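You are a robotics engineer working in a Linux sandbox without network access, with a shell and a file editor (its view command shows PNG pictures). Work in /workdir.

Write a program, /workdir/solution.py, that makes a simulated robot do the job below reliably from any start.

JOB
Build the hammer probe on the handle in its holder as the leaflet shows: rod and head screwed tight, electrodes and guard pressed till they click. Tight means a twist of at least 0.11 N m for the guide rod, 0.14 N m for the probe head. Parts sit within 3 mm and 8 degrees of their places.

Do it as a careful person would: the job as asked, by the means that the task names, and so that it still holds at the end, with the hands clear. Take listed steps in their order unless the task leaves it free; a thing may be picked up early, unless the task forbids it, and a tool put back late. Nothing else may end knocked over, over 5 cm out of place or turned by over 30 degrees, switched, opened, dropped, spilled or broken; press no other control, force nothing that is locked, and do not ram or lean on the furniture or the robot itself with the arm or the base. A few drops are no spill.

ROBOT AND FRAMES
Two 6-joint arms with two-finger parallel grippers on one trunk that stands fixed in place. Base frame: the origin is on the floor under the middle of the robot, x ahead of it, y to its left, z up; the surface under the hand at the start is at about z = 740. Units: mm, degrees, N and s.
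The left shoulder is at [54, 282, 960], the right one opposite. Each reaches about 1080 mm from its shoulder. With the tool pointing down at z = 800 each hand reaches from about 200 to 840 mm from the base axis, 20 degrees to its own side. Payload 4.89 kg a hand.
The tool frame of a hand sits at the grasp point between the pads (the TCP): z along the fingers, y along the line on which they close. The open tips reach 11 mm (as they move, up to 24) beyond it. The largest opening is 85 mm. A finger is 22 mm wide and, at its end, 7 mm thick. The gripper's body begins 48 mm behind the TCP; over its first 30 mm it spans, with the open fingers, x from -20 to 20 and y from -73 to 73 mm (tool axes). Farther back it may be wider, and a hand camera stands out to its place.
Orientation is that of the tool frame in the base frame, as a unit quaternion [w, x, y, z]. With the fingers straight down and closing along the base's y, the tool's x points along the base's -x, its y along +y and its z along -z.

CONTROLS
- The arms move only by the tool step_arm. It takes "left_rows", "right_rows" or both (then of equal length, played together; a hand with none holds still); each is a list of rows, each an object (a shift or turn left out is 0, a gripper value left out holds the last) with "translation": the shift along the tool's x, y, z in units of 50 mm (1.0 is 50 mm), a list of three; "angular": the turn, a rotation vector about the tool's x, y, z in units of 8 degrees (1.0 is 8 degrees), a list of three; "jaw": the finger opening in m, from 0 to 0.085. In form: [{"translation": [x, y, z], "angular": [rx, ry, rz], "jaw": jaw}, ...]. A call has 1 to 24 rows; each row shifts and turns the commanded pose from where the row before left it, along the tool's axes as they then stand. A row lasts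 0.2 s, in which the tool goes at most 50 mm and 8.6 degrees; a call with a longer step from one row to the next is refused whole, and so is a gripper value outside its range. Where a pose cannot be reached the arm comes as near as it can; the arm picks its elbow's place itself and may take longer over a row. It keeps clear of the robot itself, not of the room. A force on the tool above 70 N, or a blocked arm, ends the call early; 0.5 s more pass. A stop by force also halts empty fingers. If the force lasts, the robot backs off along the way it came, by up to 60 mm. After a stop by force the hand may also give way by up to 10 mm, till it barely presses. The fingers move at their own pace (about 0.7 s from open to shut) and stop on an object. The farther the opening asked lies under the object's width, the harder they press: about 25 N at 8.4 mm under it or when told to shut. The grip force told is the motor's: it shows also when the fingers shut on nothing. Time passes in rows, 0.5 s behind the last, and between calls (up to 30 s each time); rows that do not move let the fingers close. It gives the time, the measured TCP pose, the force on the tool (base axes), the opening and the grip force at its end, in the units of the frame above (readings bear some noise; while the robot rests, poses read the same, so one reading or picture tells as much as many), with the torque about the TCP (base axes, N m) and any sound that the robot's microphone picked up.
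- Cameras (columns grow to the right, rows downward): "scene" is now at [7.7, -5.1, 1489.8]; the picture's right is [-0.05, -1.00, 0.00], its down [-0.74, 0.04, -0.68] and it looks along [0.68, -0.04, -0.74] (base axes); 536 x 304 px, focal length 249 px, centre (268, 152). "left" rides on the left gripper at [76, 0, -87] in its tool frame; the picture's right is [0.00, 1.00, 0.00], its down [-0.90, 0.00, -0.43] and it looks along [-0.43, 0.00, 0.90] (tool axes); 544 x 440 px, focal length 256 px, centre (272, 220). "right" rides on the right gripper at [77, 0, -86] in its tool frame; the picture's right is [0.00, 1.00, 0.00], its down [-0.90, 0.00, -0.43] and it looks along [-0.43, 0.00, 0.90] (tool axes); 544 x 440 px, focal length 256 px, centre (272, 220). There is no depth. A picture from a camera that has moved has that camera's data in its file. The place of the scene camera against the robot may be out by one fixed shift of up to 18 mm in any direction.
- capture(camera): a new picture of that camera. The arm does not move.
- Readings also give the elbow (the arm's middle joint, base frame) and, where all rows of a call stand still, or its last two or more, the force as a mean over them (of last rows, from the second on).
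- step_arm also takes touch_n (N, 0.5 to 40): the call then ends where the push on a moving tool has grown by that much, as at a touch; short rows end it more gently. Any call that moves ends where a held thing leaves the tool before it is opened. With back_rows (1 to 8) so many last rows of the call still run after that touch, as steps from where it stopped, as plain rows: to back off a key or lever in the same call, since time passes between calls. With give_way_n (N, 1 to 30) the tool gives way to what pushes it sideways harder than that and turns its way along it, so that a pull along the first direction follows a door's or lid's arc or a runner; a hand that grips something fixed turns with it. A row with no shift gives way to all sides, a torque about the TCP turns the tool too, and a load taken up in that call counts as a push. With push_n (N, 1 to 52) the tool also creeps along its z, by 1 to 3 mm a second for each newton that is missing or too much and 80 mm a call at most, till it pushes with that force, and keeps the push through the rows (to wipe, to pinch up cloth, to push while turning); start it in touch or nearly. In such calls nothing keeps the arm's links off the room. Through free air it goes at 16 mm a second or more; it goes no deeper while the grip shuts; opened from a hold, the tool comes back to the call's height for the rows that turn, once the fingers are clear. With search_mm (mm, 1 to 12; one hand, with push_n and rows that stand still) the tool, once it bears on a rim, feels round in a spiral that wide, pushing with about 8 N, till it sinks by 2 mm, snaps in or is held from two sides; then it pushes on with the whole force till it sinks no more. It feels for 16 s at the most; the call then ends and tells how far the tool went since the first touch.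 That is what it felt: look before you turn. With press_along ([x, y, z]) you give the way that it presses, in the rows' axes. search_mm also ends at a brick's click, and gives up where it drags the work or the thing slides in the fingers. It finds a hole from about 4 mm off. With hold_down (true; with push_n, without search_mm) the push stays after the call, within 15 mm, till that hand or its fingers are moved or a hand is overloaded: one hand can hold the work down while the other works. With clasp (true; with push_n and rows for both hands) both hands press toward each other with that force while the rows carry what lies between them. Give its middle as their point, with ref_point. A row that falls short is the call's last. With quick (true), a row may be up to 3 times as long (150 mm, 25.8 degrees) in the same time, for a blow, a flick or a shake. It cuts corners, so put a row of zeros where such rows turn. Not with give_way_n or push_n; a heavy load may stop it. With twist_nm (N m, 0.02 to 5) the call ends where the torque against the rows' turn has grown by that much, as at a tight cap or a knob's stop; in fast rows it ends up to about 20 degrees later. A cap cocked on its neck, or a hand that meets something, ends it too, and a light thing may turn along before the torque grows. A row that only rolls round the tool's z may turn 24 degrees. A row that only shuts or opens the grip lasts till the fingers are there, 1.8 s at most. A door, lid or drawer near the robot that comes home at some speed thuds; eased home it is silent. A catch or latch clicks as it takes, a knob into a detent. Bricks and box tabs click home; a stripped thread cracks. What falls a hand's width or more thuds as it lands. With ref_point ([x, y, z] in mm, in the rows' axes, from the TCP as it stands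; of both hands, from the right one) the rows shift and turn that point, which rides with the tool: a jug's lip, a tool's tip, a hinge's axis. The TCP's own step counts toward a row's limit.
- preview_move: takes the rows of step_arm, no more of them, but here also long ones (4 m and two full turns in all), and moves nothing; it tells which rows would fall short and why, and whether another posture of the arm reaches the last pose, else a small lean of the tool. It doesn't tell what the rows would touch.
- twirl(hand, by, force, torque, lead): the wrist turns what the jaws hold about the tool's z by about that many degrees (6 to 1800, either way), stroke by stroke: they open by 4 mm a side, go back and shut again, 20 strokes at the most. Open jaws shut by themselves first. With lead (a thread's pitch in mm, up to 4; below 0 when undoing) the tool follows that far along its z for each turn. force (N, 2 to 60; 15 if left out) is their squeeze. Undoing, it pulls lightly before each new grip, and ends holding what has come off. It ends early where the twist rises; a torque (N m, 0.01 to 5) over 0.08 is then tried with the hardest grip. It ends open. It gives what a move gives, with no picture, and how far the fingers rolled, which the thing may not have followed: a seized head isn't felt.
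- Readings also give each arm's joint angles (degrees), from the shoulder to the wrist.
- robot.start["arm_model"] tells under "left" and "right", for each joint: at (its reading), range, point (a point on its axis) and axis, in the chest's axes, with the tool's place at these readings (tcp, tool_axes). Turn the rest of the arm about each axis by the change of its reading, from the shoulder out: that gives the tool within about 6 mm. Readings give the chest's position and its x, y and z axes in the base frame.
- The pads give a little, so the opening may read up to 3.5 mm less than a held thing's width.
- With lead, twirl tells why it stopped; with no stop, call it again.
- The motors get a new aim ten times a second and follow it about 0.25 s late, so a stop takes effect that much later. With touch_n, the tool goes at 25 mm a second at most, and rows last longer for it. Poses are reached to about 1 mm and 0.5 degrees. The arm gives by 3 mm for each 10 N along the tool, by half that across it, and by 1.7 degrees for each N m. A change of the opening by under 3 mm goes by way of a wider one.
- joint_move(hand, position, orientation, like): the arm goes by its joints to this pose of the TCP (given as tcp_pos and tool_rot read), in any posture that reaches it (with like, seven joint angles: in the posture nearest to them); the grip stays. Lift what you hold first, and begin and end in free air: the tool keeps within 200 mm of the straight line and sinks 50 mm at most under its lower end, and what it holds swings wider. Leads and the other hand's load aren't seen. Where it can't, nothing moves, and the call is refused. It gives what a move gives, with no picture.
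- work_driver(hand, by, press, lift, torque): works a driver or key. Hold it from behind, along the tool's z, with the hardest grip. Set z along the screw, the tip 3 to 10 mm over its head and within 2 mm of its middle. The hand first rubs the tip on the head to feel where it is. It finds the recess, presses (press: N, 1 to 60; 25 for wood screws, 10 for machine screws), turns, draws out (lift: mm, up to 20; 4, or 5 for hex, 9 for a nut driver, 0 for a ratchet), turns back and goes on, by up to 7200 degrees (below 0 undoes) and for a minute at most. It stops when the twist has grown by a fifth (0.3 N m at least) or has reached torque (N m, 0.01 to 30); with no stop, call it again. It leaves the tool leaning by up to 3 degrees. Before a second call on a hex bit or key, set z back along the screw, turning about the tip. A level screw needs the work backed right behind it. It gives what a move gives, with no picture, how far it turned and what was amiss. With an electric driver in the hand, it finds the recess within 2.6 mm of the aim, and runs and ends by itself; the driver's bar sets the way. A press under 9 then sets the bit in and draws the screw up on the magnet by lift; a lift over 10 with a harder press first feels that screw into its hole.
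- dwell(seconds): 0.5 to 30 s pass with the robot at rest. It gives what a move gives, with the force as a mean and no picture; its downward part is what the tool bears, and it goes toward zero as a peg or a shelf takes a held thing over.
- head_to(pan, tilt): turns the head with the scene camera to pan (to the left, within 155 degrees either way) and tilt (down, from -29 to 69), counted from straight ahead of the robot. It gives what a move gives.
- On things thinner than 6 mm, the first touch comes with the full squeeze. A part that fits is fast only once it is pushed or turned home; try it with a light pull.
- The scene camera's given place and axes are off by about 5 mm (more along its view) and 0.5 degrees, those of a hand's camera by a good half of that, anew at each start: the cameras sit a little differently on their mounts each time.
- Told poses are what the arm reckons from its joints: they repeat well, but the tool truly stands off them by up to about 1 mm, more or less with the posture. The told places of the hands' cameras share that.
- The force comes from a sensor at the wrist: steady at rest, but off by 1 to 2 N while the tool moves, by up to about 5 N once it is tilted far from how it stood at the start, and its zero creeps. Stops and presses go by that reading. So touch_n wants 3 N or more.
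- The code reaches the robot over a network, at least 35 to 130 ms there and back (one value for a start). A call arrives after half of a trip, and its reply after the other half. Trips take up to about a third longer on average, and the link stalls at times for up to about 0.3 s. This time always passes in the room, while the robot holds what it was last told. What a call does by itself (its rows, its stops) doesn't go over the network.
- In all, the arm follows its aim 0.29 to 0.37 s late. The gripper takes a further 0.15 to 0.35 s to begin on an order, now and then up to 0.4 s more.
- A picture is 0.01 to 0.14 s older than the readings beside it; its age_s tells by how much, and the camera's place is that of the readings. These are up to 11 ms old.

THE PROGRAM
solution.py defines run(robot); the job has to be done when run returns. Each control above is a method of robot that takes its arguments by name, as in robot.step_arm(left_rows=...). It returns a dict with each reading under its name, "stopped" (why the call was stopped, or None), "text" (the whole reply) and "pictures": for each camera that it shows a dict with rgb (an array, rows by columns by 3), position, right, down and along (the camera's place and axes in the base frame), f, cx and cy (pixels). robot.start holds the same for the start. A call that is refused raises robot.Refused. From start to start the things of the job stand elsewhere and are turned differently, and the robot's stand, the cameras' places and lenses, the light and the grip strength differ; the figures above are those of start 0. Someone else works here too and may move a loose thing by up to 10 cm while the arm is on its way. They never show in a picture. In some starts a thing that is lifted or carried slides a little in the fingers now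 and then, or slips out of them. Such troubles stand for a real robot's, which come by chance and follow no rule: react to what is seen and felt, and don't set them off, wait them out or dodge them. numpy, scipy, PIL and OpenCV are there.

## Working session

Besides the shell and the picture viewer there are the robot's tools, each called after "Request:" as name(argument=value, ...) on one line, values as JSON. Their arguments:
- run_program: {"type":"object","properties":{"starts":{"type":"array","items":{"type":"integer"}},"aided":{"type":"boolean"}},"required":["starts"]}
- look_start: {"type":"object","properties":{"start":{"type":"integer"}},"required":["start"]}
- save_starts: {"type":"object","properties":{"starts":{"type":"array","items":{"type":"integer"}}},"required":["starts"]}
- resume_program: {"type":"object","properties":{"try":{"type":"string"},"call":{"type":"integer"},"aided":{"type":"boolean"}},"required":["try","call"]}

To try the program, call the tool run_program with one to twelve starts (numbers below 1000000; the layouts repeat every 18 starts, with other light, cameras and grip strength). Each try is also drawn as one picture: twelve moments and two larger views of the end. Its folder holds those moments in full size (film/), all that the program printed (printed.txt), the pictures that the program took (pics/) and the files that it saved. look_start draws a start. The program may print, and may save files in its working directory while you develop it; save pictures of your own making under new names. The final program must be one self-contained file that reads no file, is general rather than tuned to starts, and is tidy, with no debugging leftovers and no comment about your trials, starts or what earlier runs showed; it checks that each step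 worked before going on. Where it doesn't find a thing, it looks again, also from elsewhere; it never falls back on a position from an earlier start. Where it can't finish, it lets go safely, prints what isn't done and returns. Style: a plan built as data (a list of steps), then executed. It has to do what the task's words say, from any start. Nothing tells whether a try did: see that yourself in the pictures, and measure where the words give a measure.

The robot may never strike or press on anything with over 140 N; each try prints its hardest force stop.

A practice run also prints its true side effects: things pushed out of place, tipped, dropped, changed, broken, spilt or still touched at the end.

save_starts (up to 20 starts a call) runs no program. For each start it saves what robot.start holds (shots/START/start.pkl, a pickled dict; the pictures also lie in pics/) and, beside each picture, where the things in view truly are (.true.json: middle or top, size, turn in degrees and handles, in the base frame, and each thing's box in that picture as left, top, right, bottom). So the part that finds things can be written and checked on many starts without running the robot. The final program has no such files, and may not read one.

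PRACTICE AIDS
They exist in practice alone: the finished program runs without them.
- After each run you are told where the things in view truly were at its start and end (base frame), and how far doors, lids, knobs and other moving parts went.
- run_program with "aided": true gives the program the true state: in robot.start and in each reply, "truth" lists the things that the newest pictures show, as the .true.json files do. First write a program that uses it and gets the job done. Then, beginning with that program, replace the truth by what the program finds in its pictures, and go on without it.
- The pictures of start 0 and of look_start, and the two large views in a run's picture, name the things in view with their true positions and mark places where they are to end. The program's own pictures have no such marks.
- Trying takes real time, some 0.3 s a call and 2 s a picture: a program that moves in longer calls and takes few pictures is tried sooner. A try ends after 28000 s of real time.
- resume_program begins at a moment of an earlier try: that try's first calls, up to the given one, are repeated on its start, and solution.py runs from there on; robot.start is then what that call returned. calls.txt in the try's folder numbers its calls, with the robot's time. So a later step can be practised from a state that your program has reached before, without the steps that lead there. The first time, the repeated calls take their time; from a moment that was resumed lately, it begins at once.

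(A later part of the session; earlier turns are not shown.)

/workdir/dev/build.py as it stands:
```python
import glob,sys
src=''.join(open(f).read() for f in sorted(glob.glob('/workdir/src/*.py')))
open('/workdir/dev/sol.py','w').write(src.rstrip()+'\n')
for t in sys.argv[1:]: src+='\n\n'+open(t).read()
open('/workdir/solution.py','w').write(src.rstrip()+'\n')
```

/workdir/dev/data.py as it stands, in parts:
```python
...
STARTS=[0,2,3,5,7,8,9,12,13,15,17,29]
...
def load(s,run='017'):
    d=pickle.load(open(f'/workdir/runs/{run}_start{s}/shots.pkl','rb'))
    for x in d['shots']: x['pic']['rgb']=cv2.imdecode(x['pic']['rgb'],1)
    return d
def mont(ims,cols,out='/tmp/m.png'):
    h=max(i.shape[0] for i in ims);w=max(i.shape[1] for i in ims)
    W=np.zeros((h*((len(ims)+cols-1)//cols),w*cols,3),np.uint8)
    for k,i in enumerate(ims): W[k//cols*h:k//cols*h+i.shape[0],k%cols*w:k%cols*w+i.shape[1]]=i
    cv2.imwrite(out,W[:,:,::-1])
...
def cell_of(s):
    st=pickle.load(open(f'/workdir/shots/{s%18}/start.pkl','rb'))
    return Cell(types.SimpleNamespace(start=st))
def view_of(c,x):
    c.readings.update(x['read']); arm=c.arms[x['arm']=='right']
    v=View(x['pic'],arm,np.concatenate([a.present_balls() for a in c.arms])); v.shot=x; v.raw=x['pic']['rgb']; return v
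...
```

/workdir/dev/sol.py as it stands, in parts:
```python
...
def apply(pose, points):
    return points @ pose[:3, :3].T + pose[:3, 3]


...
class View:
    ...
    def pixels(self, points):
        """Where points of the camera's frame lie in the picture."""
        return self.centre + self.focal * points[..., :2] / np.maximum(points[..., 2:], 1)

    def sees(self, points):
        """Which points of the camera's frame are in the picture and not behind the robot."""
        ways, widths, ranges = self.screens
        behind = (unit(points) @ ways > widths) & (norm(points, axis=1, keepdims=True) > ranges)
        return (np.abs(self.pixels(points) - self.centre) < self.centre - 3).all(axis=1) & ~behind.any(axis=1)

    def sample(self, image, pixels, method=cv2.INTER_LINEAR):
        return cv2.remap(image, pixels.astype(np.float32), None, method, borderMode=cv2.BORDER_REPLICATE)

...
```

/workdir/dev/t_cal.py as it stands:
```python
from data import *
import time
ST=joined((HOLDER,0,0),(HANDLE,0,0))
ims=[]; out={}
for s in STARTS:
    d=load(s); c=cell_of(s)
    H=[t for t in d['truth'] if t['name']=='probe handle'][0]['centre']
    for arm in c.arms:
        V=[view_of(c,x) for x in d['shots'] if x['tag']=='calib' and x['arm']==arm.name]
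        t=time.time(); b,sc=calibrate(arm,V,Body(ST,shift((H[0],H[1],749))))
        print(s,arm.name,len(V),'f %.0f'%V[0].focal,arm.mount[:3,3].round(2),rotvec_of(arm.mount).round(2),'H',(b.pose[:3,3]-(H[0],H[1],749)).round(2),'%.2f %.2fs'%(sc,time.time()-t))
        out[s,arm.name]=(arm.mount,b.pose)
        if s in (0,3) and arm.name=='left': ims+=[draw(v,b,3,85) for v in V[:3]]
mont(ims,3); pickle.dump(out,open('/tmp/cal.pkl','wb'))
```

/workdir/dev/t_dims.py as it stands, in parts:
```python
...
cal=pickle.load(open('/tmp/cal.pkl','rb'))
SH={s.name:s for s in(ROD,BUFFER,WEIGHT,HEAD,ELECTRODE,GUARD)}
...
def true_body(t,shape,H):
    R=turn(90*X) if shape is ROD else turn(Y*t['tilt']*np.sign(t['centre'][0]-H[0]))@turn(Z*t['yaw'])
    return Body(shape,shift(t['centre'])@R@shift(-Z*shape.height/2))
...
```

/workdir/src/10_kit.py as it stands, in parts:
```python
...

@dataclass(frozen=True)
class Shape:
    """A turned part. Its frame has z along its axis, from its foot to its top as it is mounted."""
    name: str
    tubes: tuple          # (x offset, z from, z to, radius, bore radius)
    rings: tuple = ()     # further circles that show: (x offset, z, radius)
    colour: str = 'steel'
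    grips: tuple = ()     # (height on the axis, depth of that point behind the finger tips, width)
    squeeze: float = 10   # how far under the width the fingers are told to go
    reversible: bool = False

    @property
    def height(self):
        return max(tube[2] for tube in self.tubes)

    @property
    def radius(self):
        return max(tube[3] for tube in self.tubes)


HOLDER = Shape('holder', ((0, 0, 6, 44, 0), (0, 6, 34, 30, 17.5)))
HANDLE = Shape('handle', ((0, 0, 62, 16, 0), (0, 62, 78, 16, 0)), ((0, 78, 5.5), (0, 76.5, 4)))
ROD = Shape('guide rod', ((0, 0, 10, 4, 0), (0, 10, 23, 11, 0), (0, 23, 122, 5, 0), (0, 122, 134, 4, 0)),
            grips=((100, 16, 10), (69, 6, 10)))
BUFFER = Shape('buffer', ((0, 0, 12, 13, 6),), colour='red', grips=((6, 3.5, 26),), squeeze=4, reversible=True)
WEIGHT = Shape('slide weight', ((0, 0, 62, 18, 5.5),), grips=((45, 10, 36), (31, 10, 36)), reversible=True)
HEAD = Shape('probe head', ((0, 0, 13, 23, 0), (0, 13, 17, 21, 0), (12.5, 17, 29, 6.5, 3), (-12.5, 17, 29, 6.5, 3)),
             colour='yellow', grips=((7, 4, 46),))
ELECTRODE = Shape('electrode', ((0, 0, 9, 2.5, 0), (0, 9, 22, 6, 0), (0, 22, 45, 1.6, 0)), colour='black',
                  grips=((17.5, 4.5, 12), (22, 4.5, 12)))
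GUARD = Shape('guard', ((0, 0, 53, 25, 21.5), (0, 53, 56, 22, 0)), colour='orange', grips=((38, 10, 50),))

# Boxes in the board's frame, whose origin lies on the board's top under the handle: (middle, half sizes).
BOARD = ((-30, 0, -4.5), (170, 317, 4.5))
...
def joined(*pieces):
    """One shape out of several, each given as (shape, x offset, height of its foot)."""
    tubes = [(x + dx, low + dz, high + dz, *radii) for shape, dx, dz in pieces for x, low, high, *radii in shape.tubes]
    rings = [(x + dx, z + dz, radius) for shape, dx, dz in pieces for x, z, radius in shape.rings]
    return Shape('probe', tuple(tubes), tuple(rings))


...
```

View /tmp/m.png

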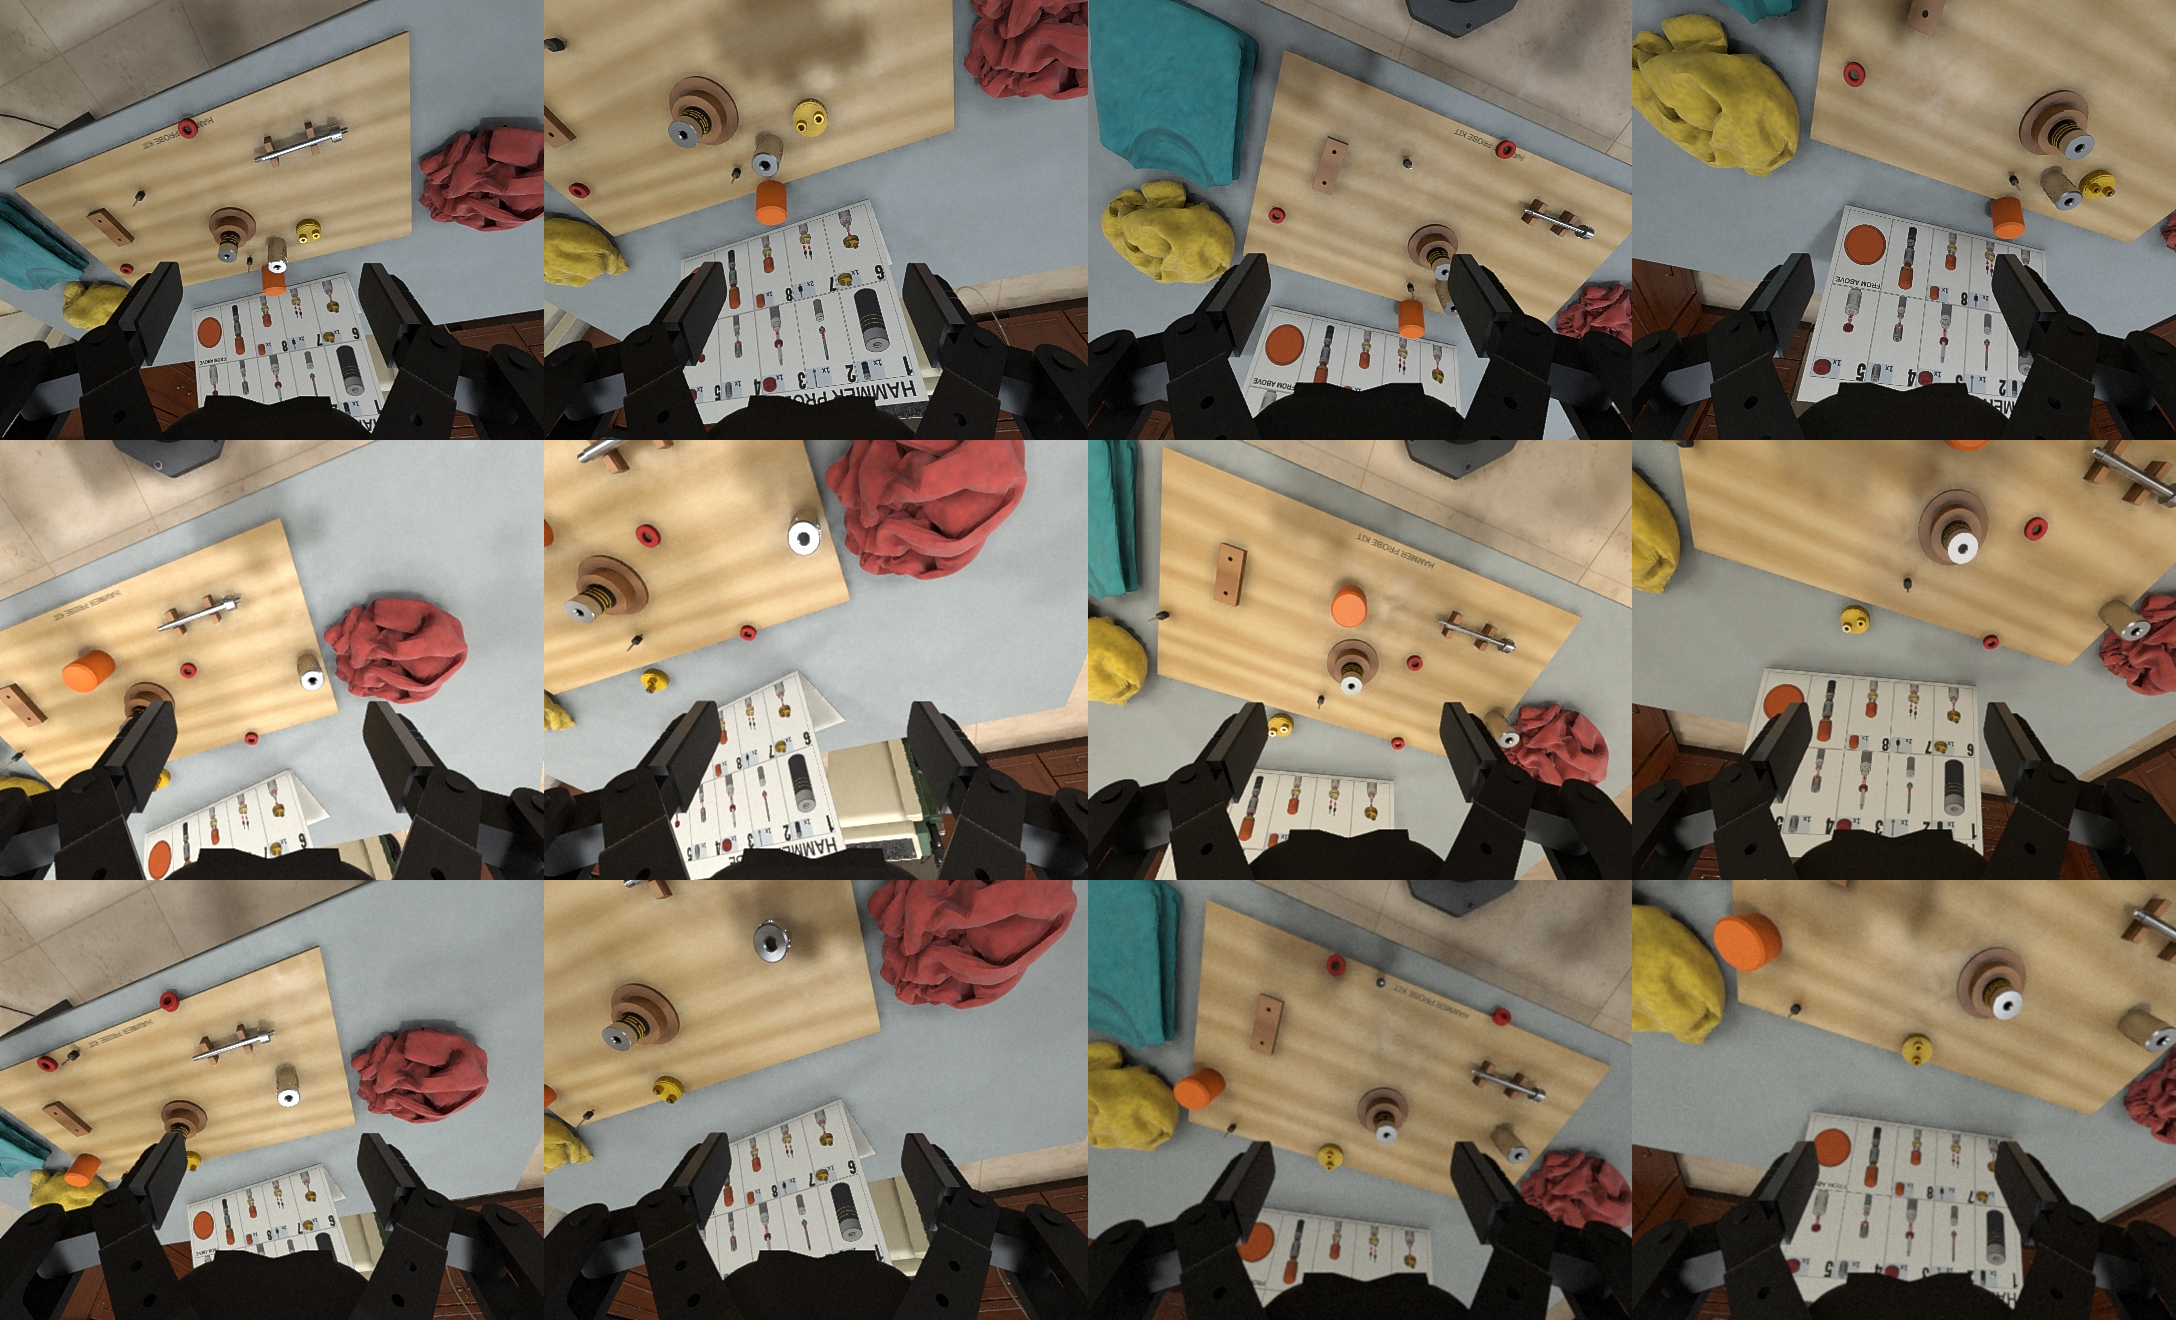

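```bash
cd /workdir && python - <<'E'
import re
p='src/10_kit.py'; s=open(p).read()
a=s.index('@dataclass(frozen=True)'); b=s.index("# Boxes in the board's frame")
s=s[:a]+'''@dataclass(frozen=True)
class Shape:
    """A turned part. Its frame has z along its axis, from its foot to its top as it is mounted."""
    name: str
    height: float
    tubes: tuple          # (x offset, z from, z to, radius, bore radius)
    rings: tuple = ()     # further circles that show: (x offset, z, radius)
    colour: str = 'steel'
    grips: tuple = ()     # (height on the axis, depth of that point behind the finger tips, width)
    squeeze: float = 10   # how far under the width the fingers are told to go
    reversible: bool = False

    @property
    def radius(self):
        return max(tube[3] for tube in self.tubes)


HOLDER = Shape('holder', 34, ((0, 0, 6, 44.7, 0), (0, 6, 34, 30, 18)), colour='brown')
HANDLE = Shape('handle', 78, ((0, 0, 62, 16, 0), (0, 62, 78, 15.8, 0)), ((0, 78, 5.5), (0, 76.5, 4.2)))
ROD = Shape('guide rod', 134, ((0, 0, 10, 4, 0), (0, 10, 23, 11, 0), (0, 23, 122, 5, 0), (0, 122, 134, 4, 0)),
            grips=((100, 16, 10), (69, 6, 10)))
BUFFER = Shape('buffer', 12, ((0, 1.5, 10.5, 13, 5.5),), colour='red', grips=((6, 3.5, 26),), squeeze=4, reversible=True)
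WEIGHT = Shape('slide weight', 62, ((0, 2, 60, 18, 5.5),), ((0, 0, 16), (0, 0, 7.5), (0, 62, 16), (0, 62, 7.5)),
               grips=((45, 10, 36), (31, 10, 36)), reversible=True)
HEAD = Shape('probe head', 29, ((0, 0, 16, 23, 0), (0, 16, 19, 21.2, 0), (12.5, 19, 29, 6.5, 4), (-12.5, 19, 29, 6.5, 4)),
             colour='yellow', grips=((7, 4, 46),))
ELECTRODE = Shape('electrode', 45, ((0, 0, 9, 2.5, 0), (0, 9, 22, 6, 0), (0, 22, 43, 1.6, 0)), colour='black',
                  grips=((17.5, 4.5, 12), (22, 4.5, 12)))
GUARD = Shape('guard', 56, ((0, 0, 53, 25, 21.5), (0, 53, 56, 22.2, 0)), colour='orange', grips=((38, 10, 50),))

'''+s[b:]
s=s.replace("return Shape('probe', tuple(tubes), tuple(rings))","return Shape('probe', max(tube[2] for tube in tubes), tuple(tubes), tuple(rings))")
open(p,'w').write(s)
E
python dev/build.py && cd dev && ./py t_cal.py | tail -8 && ./py t_dims.py
```

```text
13 left 6 f 256 [0.5  1.67 0.65] [-0.12  0.2  -0.06] H [-0.13 -0.32 -0.56] 0.51 0.12s
13 right 6 f 256 [ 1.01  2.3  -0.13] [ 0.23 -0.48  0.08] H [ 0.16  1.41 -0.13] 0.44 0.11s
15 left 5 f 256 [ 0.73  2.26 -0.76] [ 0.05 -0.28 -0.04] H [-0.19 -0.17  0.04] 0.44 0.10s
15 right 5 f 256 [-2.13  0.15 -0.89] [ 0.25 -0.32 -0.08] H [ 0.28 -0.83  0.18] 0.55 0.10s
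17 left 6 f 256 [1.82 1.17 0.97] [-0.21  0.06  0.03] H [1.08 0.17 0.55] 0.55 0.12s
17 right 5 f 256 [-3.87  0.71 -0.66] [ 0.15  0.41 -0.2 ] H [-0.57 -0.17  0.17] 0.56 0.10s
29 left 6 f 256 [-2.72 -1.36 -7.99] [ 0.01 -0.12 -0.2 ] H [ 0.32 -0.18  0.08] 0.56 0.12s
29 right 6 f 256 [-0.39  1.95  0.1 ] [ 0.14 -0.2  -0.08] H [-0.45 -0.19  0.18] 0.54 0.12s
buffer 24 mean [-0.1  -0.2   0.24  1.18  0.65] sd [0.44 0.49 0.42 0.6  0.07] max [0.91 1.15 1.04 3.26 0.74]
slide weight 11 mean [-0.1  -0.11  0.68  0.41  0.53] sd [0.47 0.39 0.41 0.28 0.05] max [0.96 0.92 1.39 0.89 0.64]
guide rod 12 mean [ 0.23  0.53 -0.54  0.19  0.41] sd [0.47 0.28 0.47 0.06 0.06] max [1.41 1.04 1.67 0.3  0.48]
probe head 12 mean [-0.01 -0.13  0.52  0.7   0.43] sd [0.61 0.38 0.62 0.25 0.05] max [0.9  0.62 1.32 1.16 0.5 ]
electrode 24 mean [-0.07 -0.22  0.44  1.54  0.42] sd [0.43 0.55 0.53 0.9  0.06] max [0.99 1.19 1.63 4.14 0.54]
guard 12 mean [ 0.01 -0.32  0.36  0.36  0.46] sd [0.57 0.6  0.42 0.11 0.04] max [1.17 1.38 1.18 0.54 0.52]
probe [(44.5, 7.25, 15), (7.0, 27.75, 16), (8.0, 32.25, 15), (18.5, 34.25, 21), (16.75, 42.25, 18), (15.25, 42.5, 15), (16.5, 44.5, 16), (14.25, 44.75, 15), (13.5, 46.0, 15), (11.75, 47.5, 15), (15.25, 48.5, 15), (11.0, 49.0, 15), (13.25, 49.25, 15), (12.0, 50.5, 15), (16.0, 53.5, 15), (16.25, 56.5, 17), (0.5, 60.0, 15), (16.0, 62.0, 15), (0.5, 72.75, 17), (4.25, 76.5, 37), (15.75, 78.0, 33), (5.75, 78.25, 37), (0.5, 80.5, 17), (2.75, 81.75, 18)]
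buffer [(5.75, 1.25, 13), (13.25, 2.0, 22), (13.0, 10.5, 31), (5.5, 10.75, 29)]
slide weight [(5.5, 59.5, 32), (18.25, 59.75, 25), (7.5, 62.0, 37), (16.25, 62.0, 35)]
probe head [(22.5, -2.5, 10), (23.25, 0.5, 11), (23.75, 2.25, 11), (17.25, 7.0, 7), (18.75, 10.0, 8), (23.25, 16.0, 19), (6.25, 17.0, 8), (21.5, 18.75, 15), (18.25, 24.25, 8), (9.75, 27.5, 8), (18.75, 28.75, 8), (10.0, 29.0, 8), (17.0, 29.0, 10), (6.25, 29.25, 9), (14.25, 29.75, 8), (14.5, 31.0, 8), (8.0, 31.25, 8)]
electrode [(6.25, 9.75, 22), (6.0, 21.25, 26), (2.0, 32.25, 14), (2.0, 37.25, 15), (1.5, 43.5, 18), (0.75, 46.0, 19)]
guard [(25.25, 52.25, 24), (22.25, 56.25, 18)]
probe head [(0.75, 13.75, 16), (2.25, 17.5, 14), (7.0, 18.5, 17), (2.25, 20.0, 15), (7.5, 22.5, 13), (5.5, 24.75, 19), (4.0, 29.25, 32), (6.5, 29.25, 26), (0.5, 33.0, 17), (1.5, 33.75, 17)]
```

```bash
cd /workdir/dev && cat > t_col.py <<'E'
from data import *
from t_dims import true_body,SH,cal
import collections
C=collections.defaultdict(list)
def feat(c): c=np.log(np.asarray(c)+6); return np.stack([c[...,0]-c[...,1],c[...,1]-c[...,2],c[...,1]],-1)
for s in STARTS:
    d=load(s); c=cell_of(s)
    H=[t for t in d['truth'] if t['name']=='probe handle'][0]['centre']
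    for a in c.arms: a.mount=cal[s,a.name][0]
    for x in d['shots']:
        v=view_of(c,x); I=inv(v.pose)
        def col(P):
            P=apply(I,np.atleast_2d(P)); P=P[v.sees(P)]
            return None if not len(P) else np.median(v.sample(v.rgb,v.pixels(P)[None])[0],0)
        g=np.array([[H[0]-30+i,H[1]+j,749] for i in range(-160,160,10) for j in range(-300,300,10)],float)
        w=col(g); C['wood_abs'].append(feat(w)); w=feat(w)
        g=np.array([[H[0]-30+i,H[1]+j,740] for i in (-185,-180,185,190) for j in range(-300,300,10)],float)
        t=col(g)
        if t is not None: C['table'].append(feat(t)-w)
        t=col([[H[0]+37*np.cos(a),H[1]+37*np.sin(a),756] for a in range(20)])
        if t is not None: C['holder'].append(feat(t)-w)
        for t in x['truth']:
            n=[k for k in SH if k.split()[-1]==t['name'].split()[-1]]
            if not n or n[0]=='guide rod': continue
            b=true_body(t,SH[n[0]],H); r,z={'buffer':(9,10),'slide weight':(12,62),'probe head':(14,16),'electrode':(2,16),'guard':(15,45)}[n[0]]
            k=col(apply(b.pose,np.array([[r*np.cos(a),r*np.sin(a),z] for a in range(20)])))
            if k is not None: C[n[0]+(' far' if x['tag']=='survey' else '')].append(feat(k)-w)
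np.set_printoptions(precision=2,suppress=True)
for n,v in sorted(C.items()): print(n,len(v),*np.percentile(v,[1,10,50,90,99],axis=0).T)
E
./py t_col.py
```

```text
buffer 365 [0.05 0.71 0.84 0.93 1.03] [-0.29 -0.26 -0.22 -0.17  0.41] [-1.56 -1.27 -0.99 -0.83 -0.2 ]
buffer far 75 [0.37 0.71 0.79 0.87 0.92] [-0.25 -0.24 -0.21 -0.17 -0.09] [-1.28 -1.17 -0.96 -0.83 -0.58]
electrode 373 [-0.2  -0.17 -0.09 -0.02  0.04] [-0.36 -0.32 -0.23 -0.09  0.  ] [-1.92 -1.67 -1.43 -0.9  -0.5 ]
electrode far 71 [-0.18 -0.15 -0.1  -0.03  0.01] [-0.34 -0.28 -0.21 -0.11 -0.  ] [-1.72 -1.51 -1.07 -0.86 -0.63]
guard 173 [0.26 0.42 0.49 0.58 0.63] [0.03 0.18 0.43 0.64 0.81] [-0.97 -0.73 -0.45 -0.2  -0.05]
guard far 38 [0.34 0.39 0.47 0.52 0.61] [0.1  0.14 0.43 0.56 0.68] [-0.72 -0.41 -0.29 -0.2  -0.17]
holder 343 [0.03 0.07 0.12 0.16 0.2 ] [-0.19 -0.12 -0.04  0.03  0.15] [-0.82 -0.61 -0.49 -0.35 -0.26]
probe head 196 [-0.07  0.01  0.05  0.11  0.18] [0.1  0.48 0.76 1.09 1.44] [-1.35 -0.43 -0.15  0.05  0.2 ]
probe head far 40 [-0.05  0.01  0.04  0.08  0.1 ] [0.32 0.41 0.74 1.   1.12] [-0.37 -0.25 -0.08  0.02  0.1 ]
slide weight 144 [-0.21 -0.19 -0.16 -0.11 -0.07] [-0.37 -0.34 -0.31 -0.26 -0.22] [-0.9  -0.64  0.01  0.44  0.58]
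slide weight far 37 [-0.19 -0.18 -0.16 -0.14 -0.12] [-0.37 -0.34 -0.3  -0.28 -0.25] [-0.55 -0.29  0.03  0.42  0.53]
table 377 [-0.23 -0.2  -0.18 -0.13 -0.05] [-0.34 -0.31 -0.28 -0.21 -0.07] [-0.26 -0.13 -0.04  0.02  0.17]
wood_abs 377 [0.1  0.13 0.17 0.2  0.26] [0.24 0.27 0.32 0.37 0.42] [4.7  4.84 4.98 5.21 5.31]
```

```bash
cd /workdir && ls runs/016_start1/*.png runs/015_start0/*.png | xargs -n1 basename | tr '\n' ' '; cat > /tmp/a.py <<'E'
from data import *
F=['014_start0/buffer1_1','014_start0/buffer1_3','014_start0/weight_3','014_start0/buffer2_3','015_start0/head_3','015_start0/head_3r','015_start0/electrode1_3','015_start0/electrode2_3','016_start10/guard_3']
mont([cv2.imread('/workdir/runs/'+f+'.png')[:,:,::-1] for f in F],3)
E
dev/py /tmp/a.py
```

```text
electrode1_0.png electrode1_1.png electrode1_2.png electrode1_3.png electrode1_4.png electrode1_5.png electrode2_0.png electrode2_1.png electrode2_2.png electrode2_3.png electrode2_4.png electrode2_5.png film.png head_0.png head_1.png head_10.png head_11.png head_2.png head_3.png head_3r.png head_9.png head_t0.png head_t1.png head_t2.png head_t3.png head_t4.png electrode1_0.png electrode1_1.png electrode1_2.png electrode1_3.png electrode1_4.png electrode1_5.png electrode2_0.png electrode2_1.png electrode2_2.png electrode2_3.png electrode2_4.png electrode2_5.png film.png guard_0.png guard_1.png guard_2.png guard_3.png guard_4.png guard_5.png h0.png s0.png 
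```

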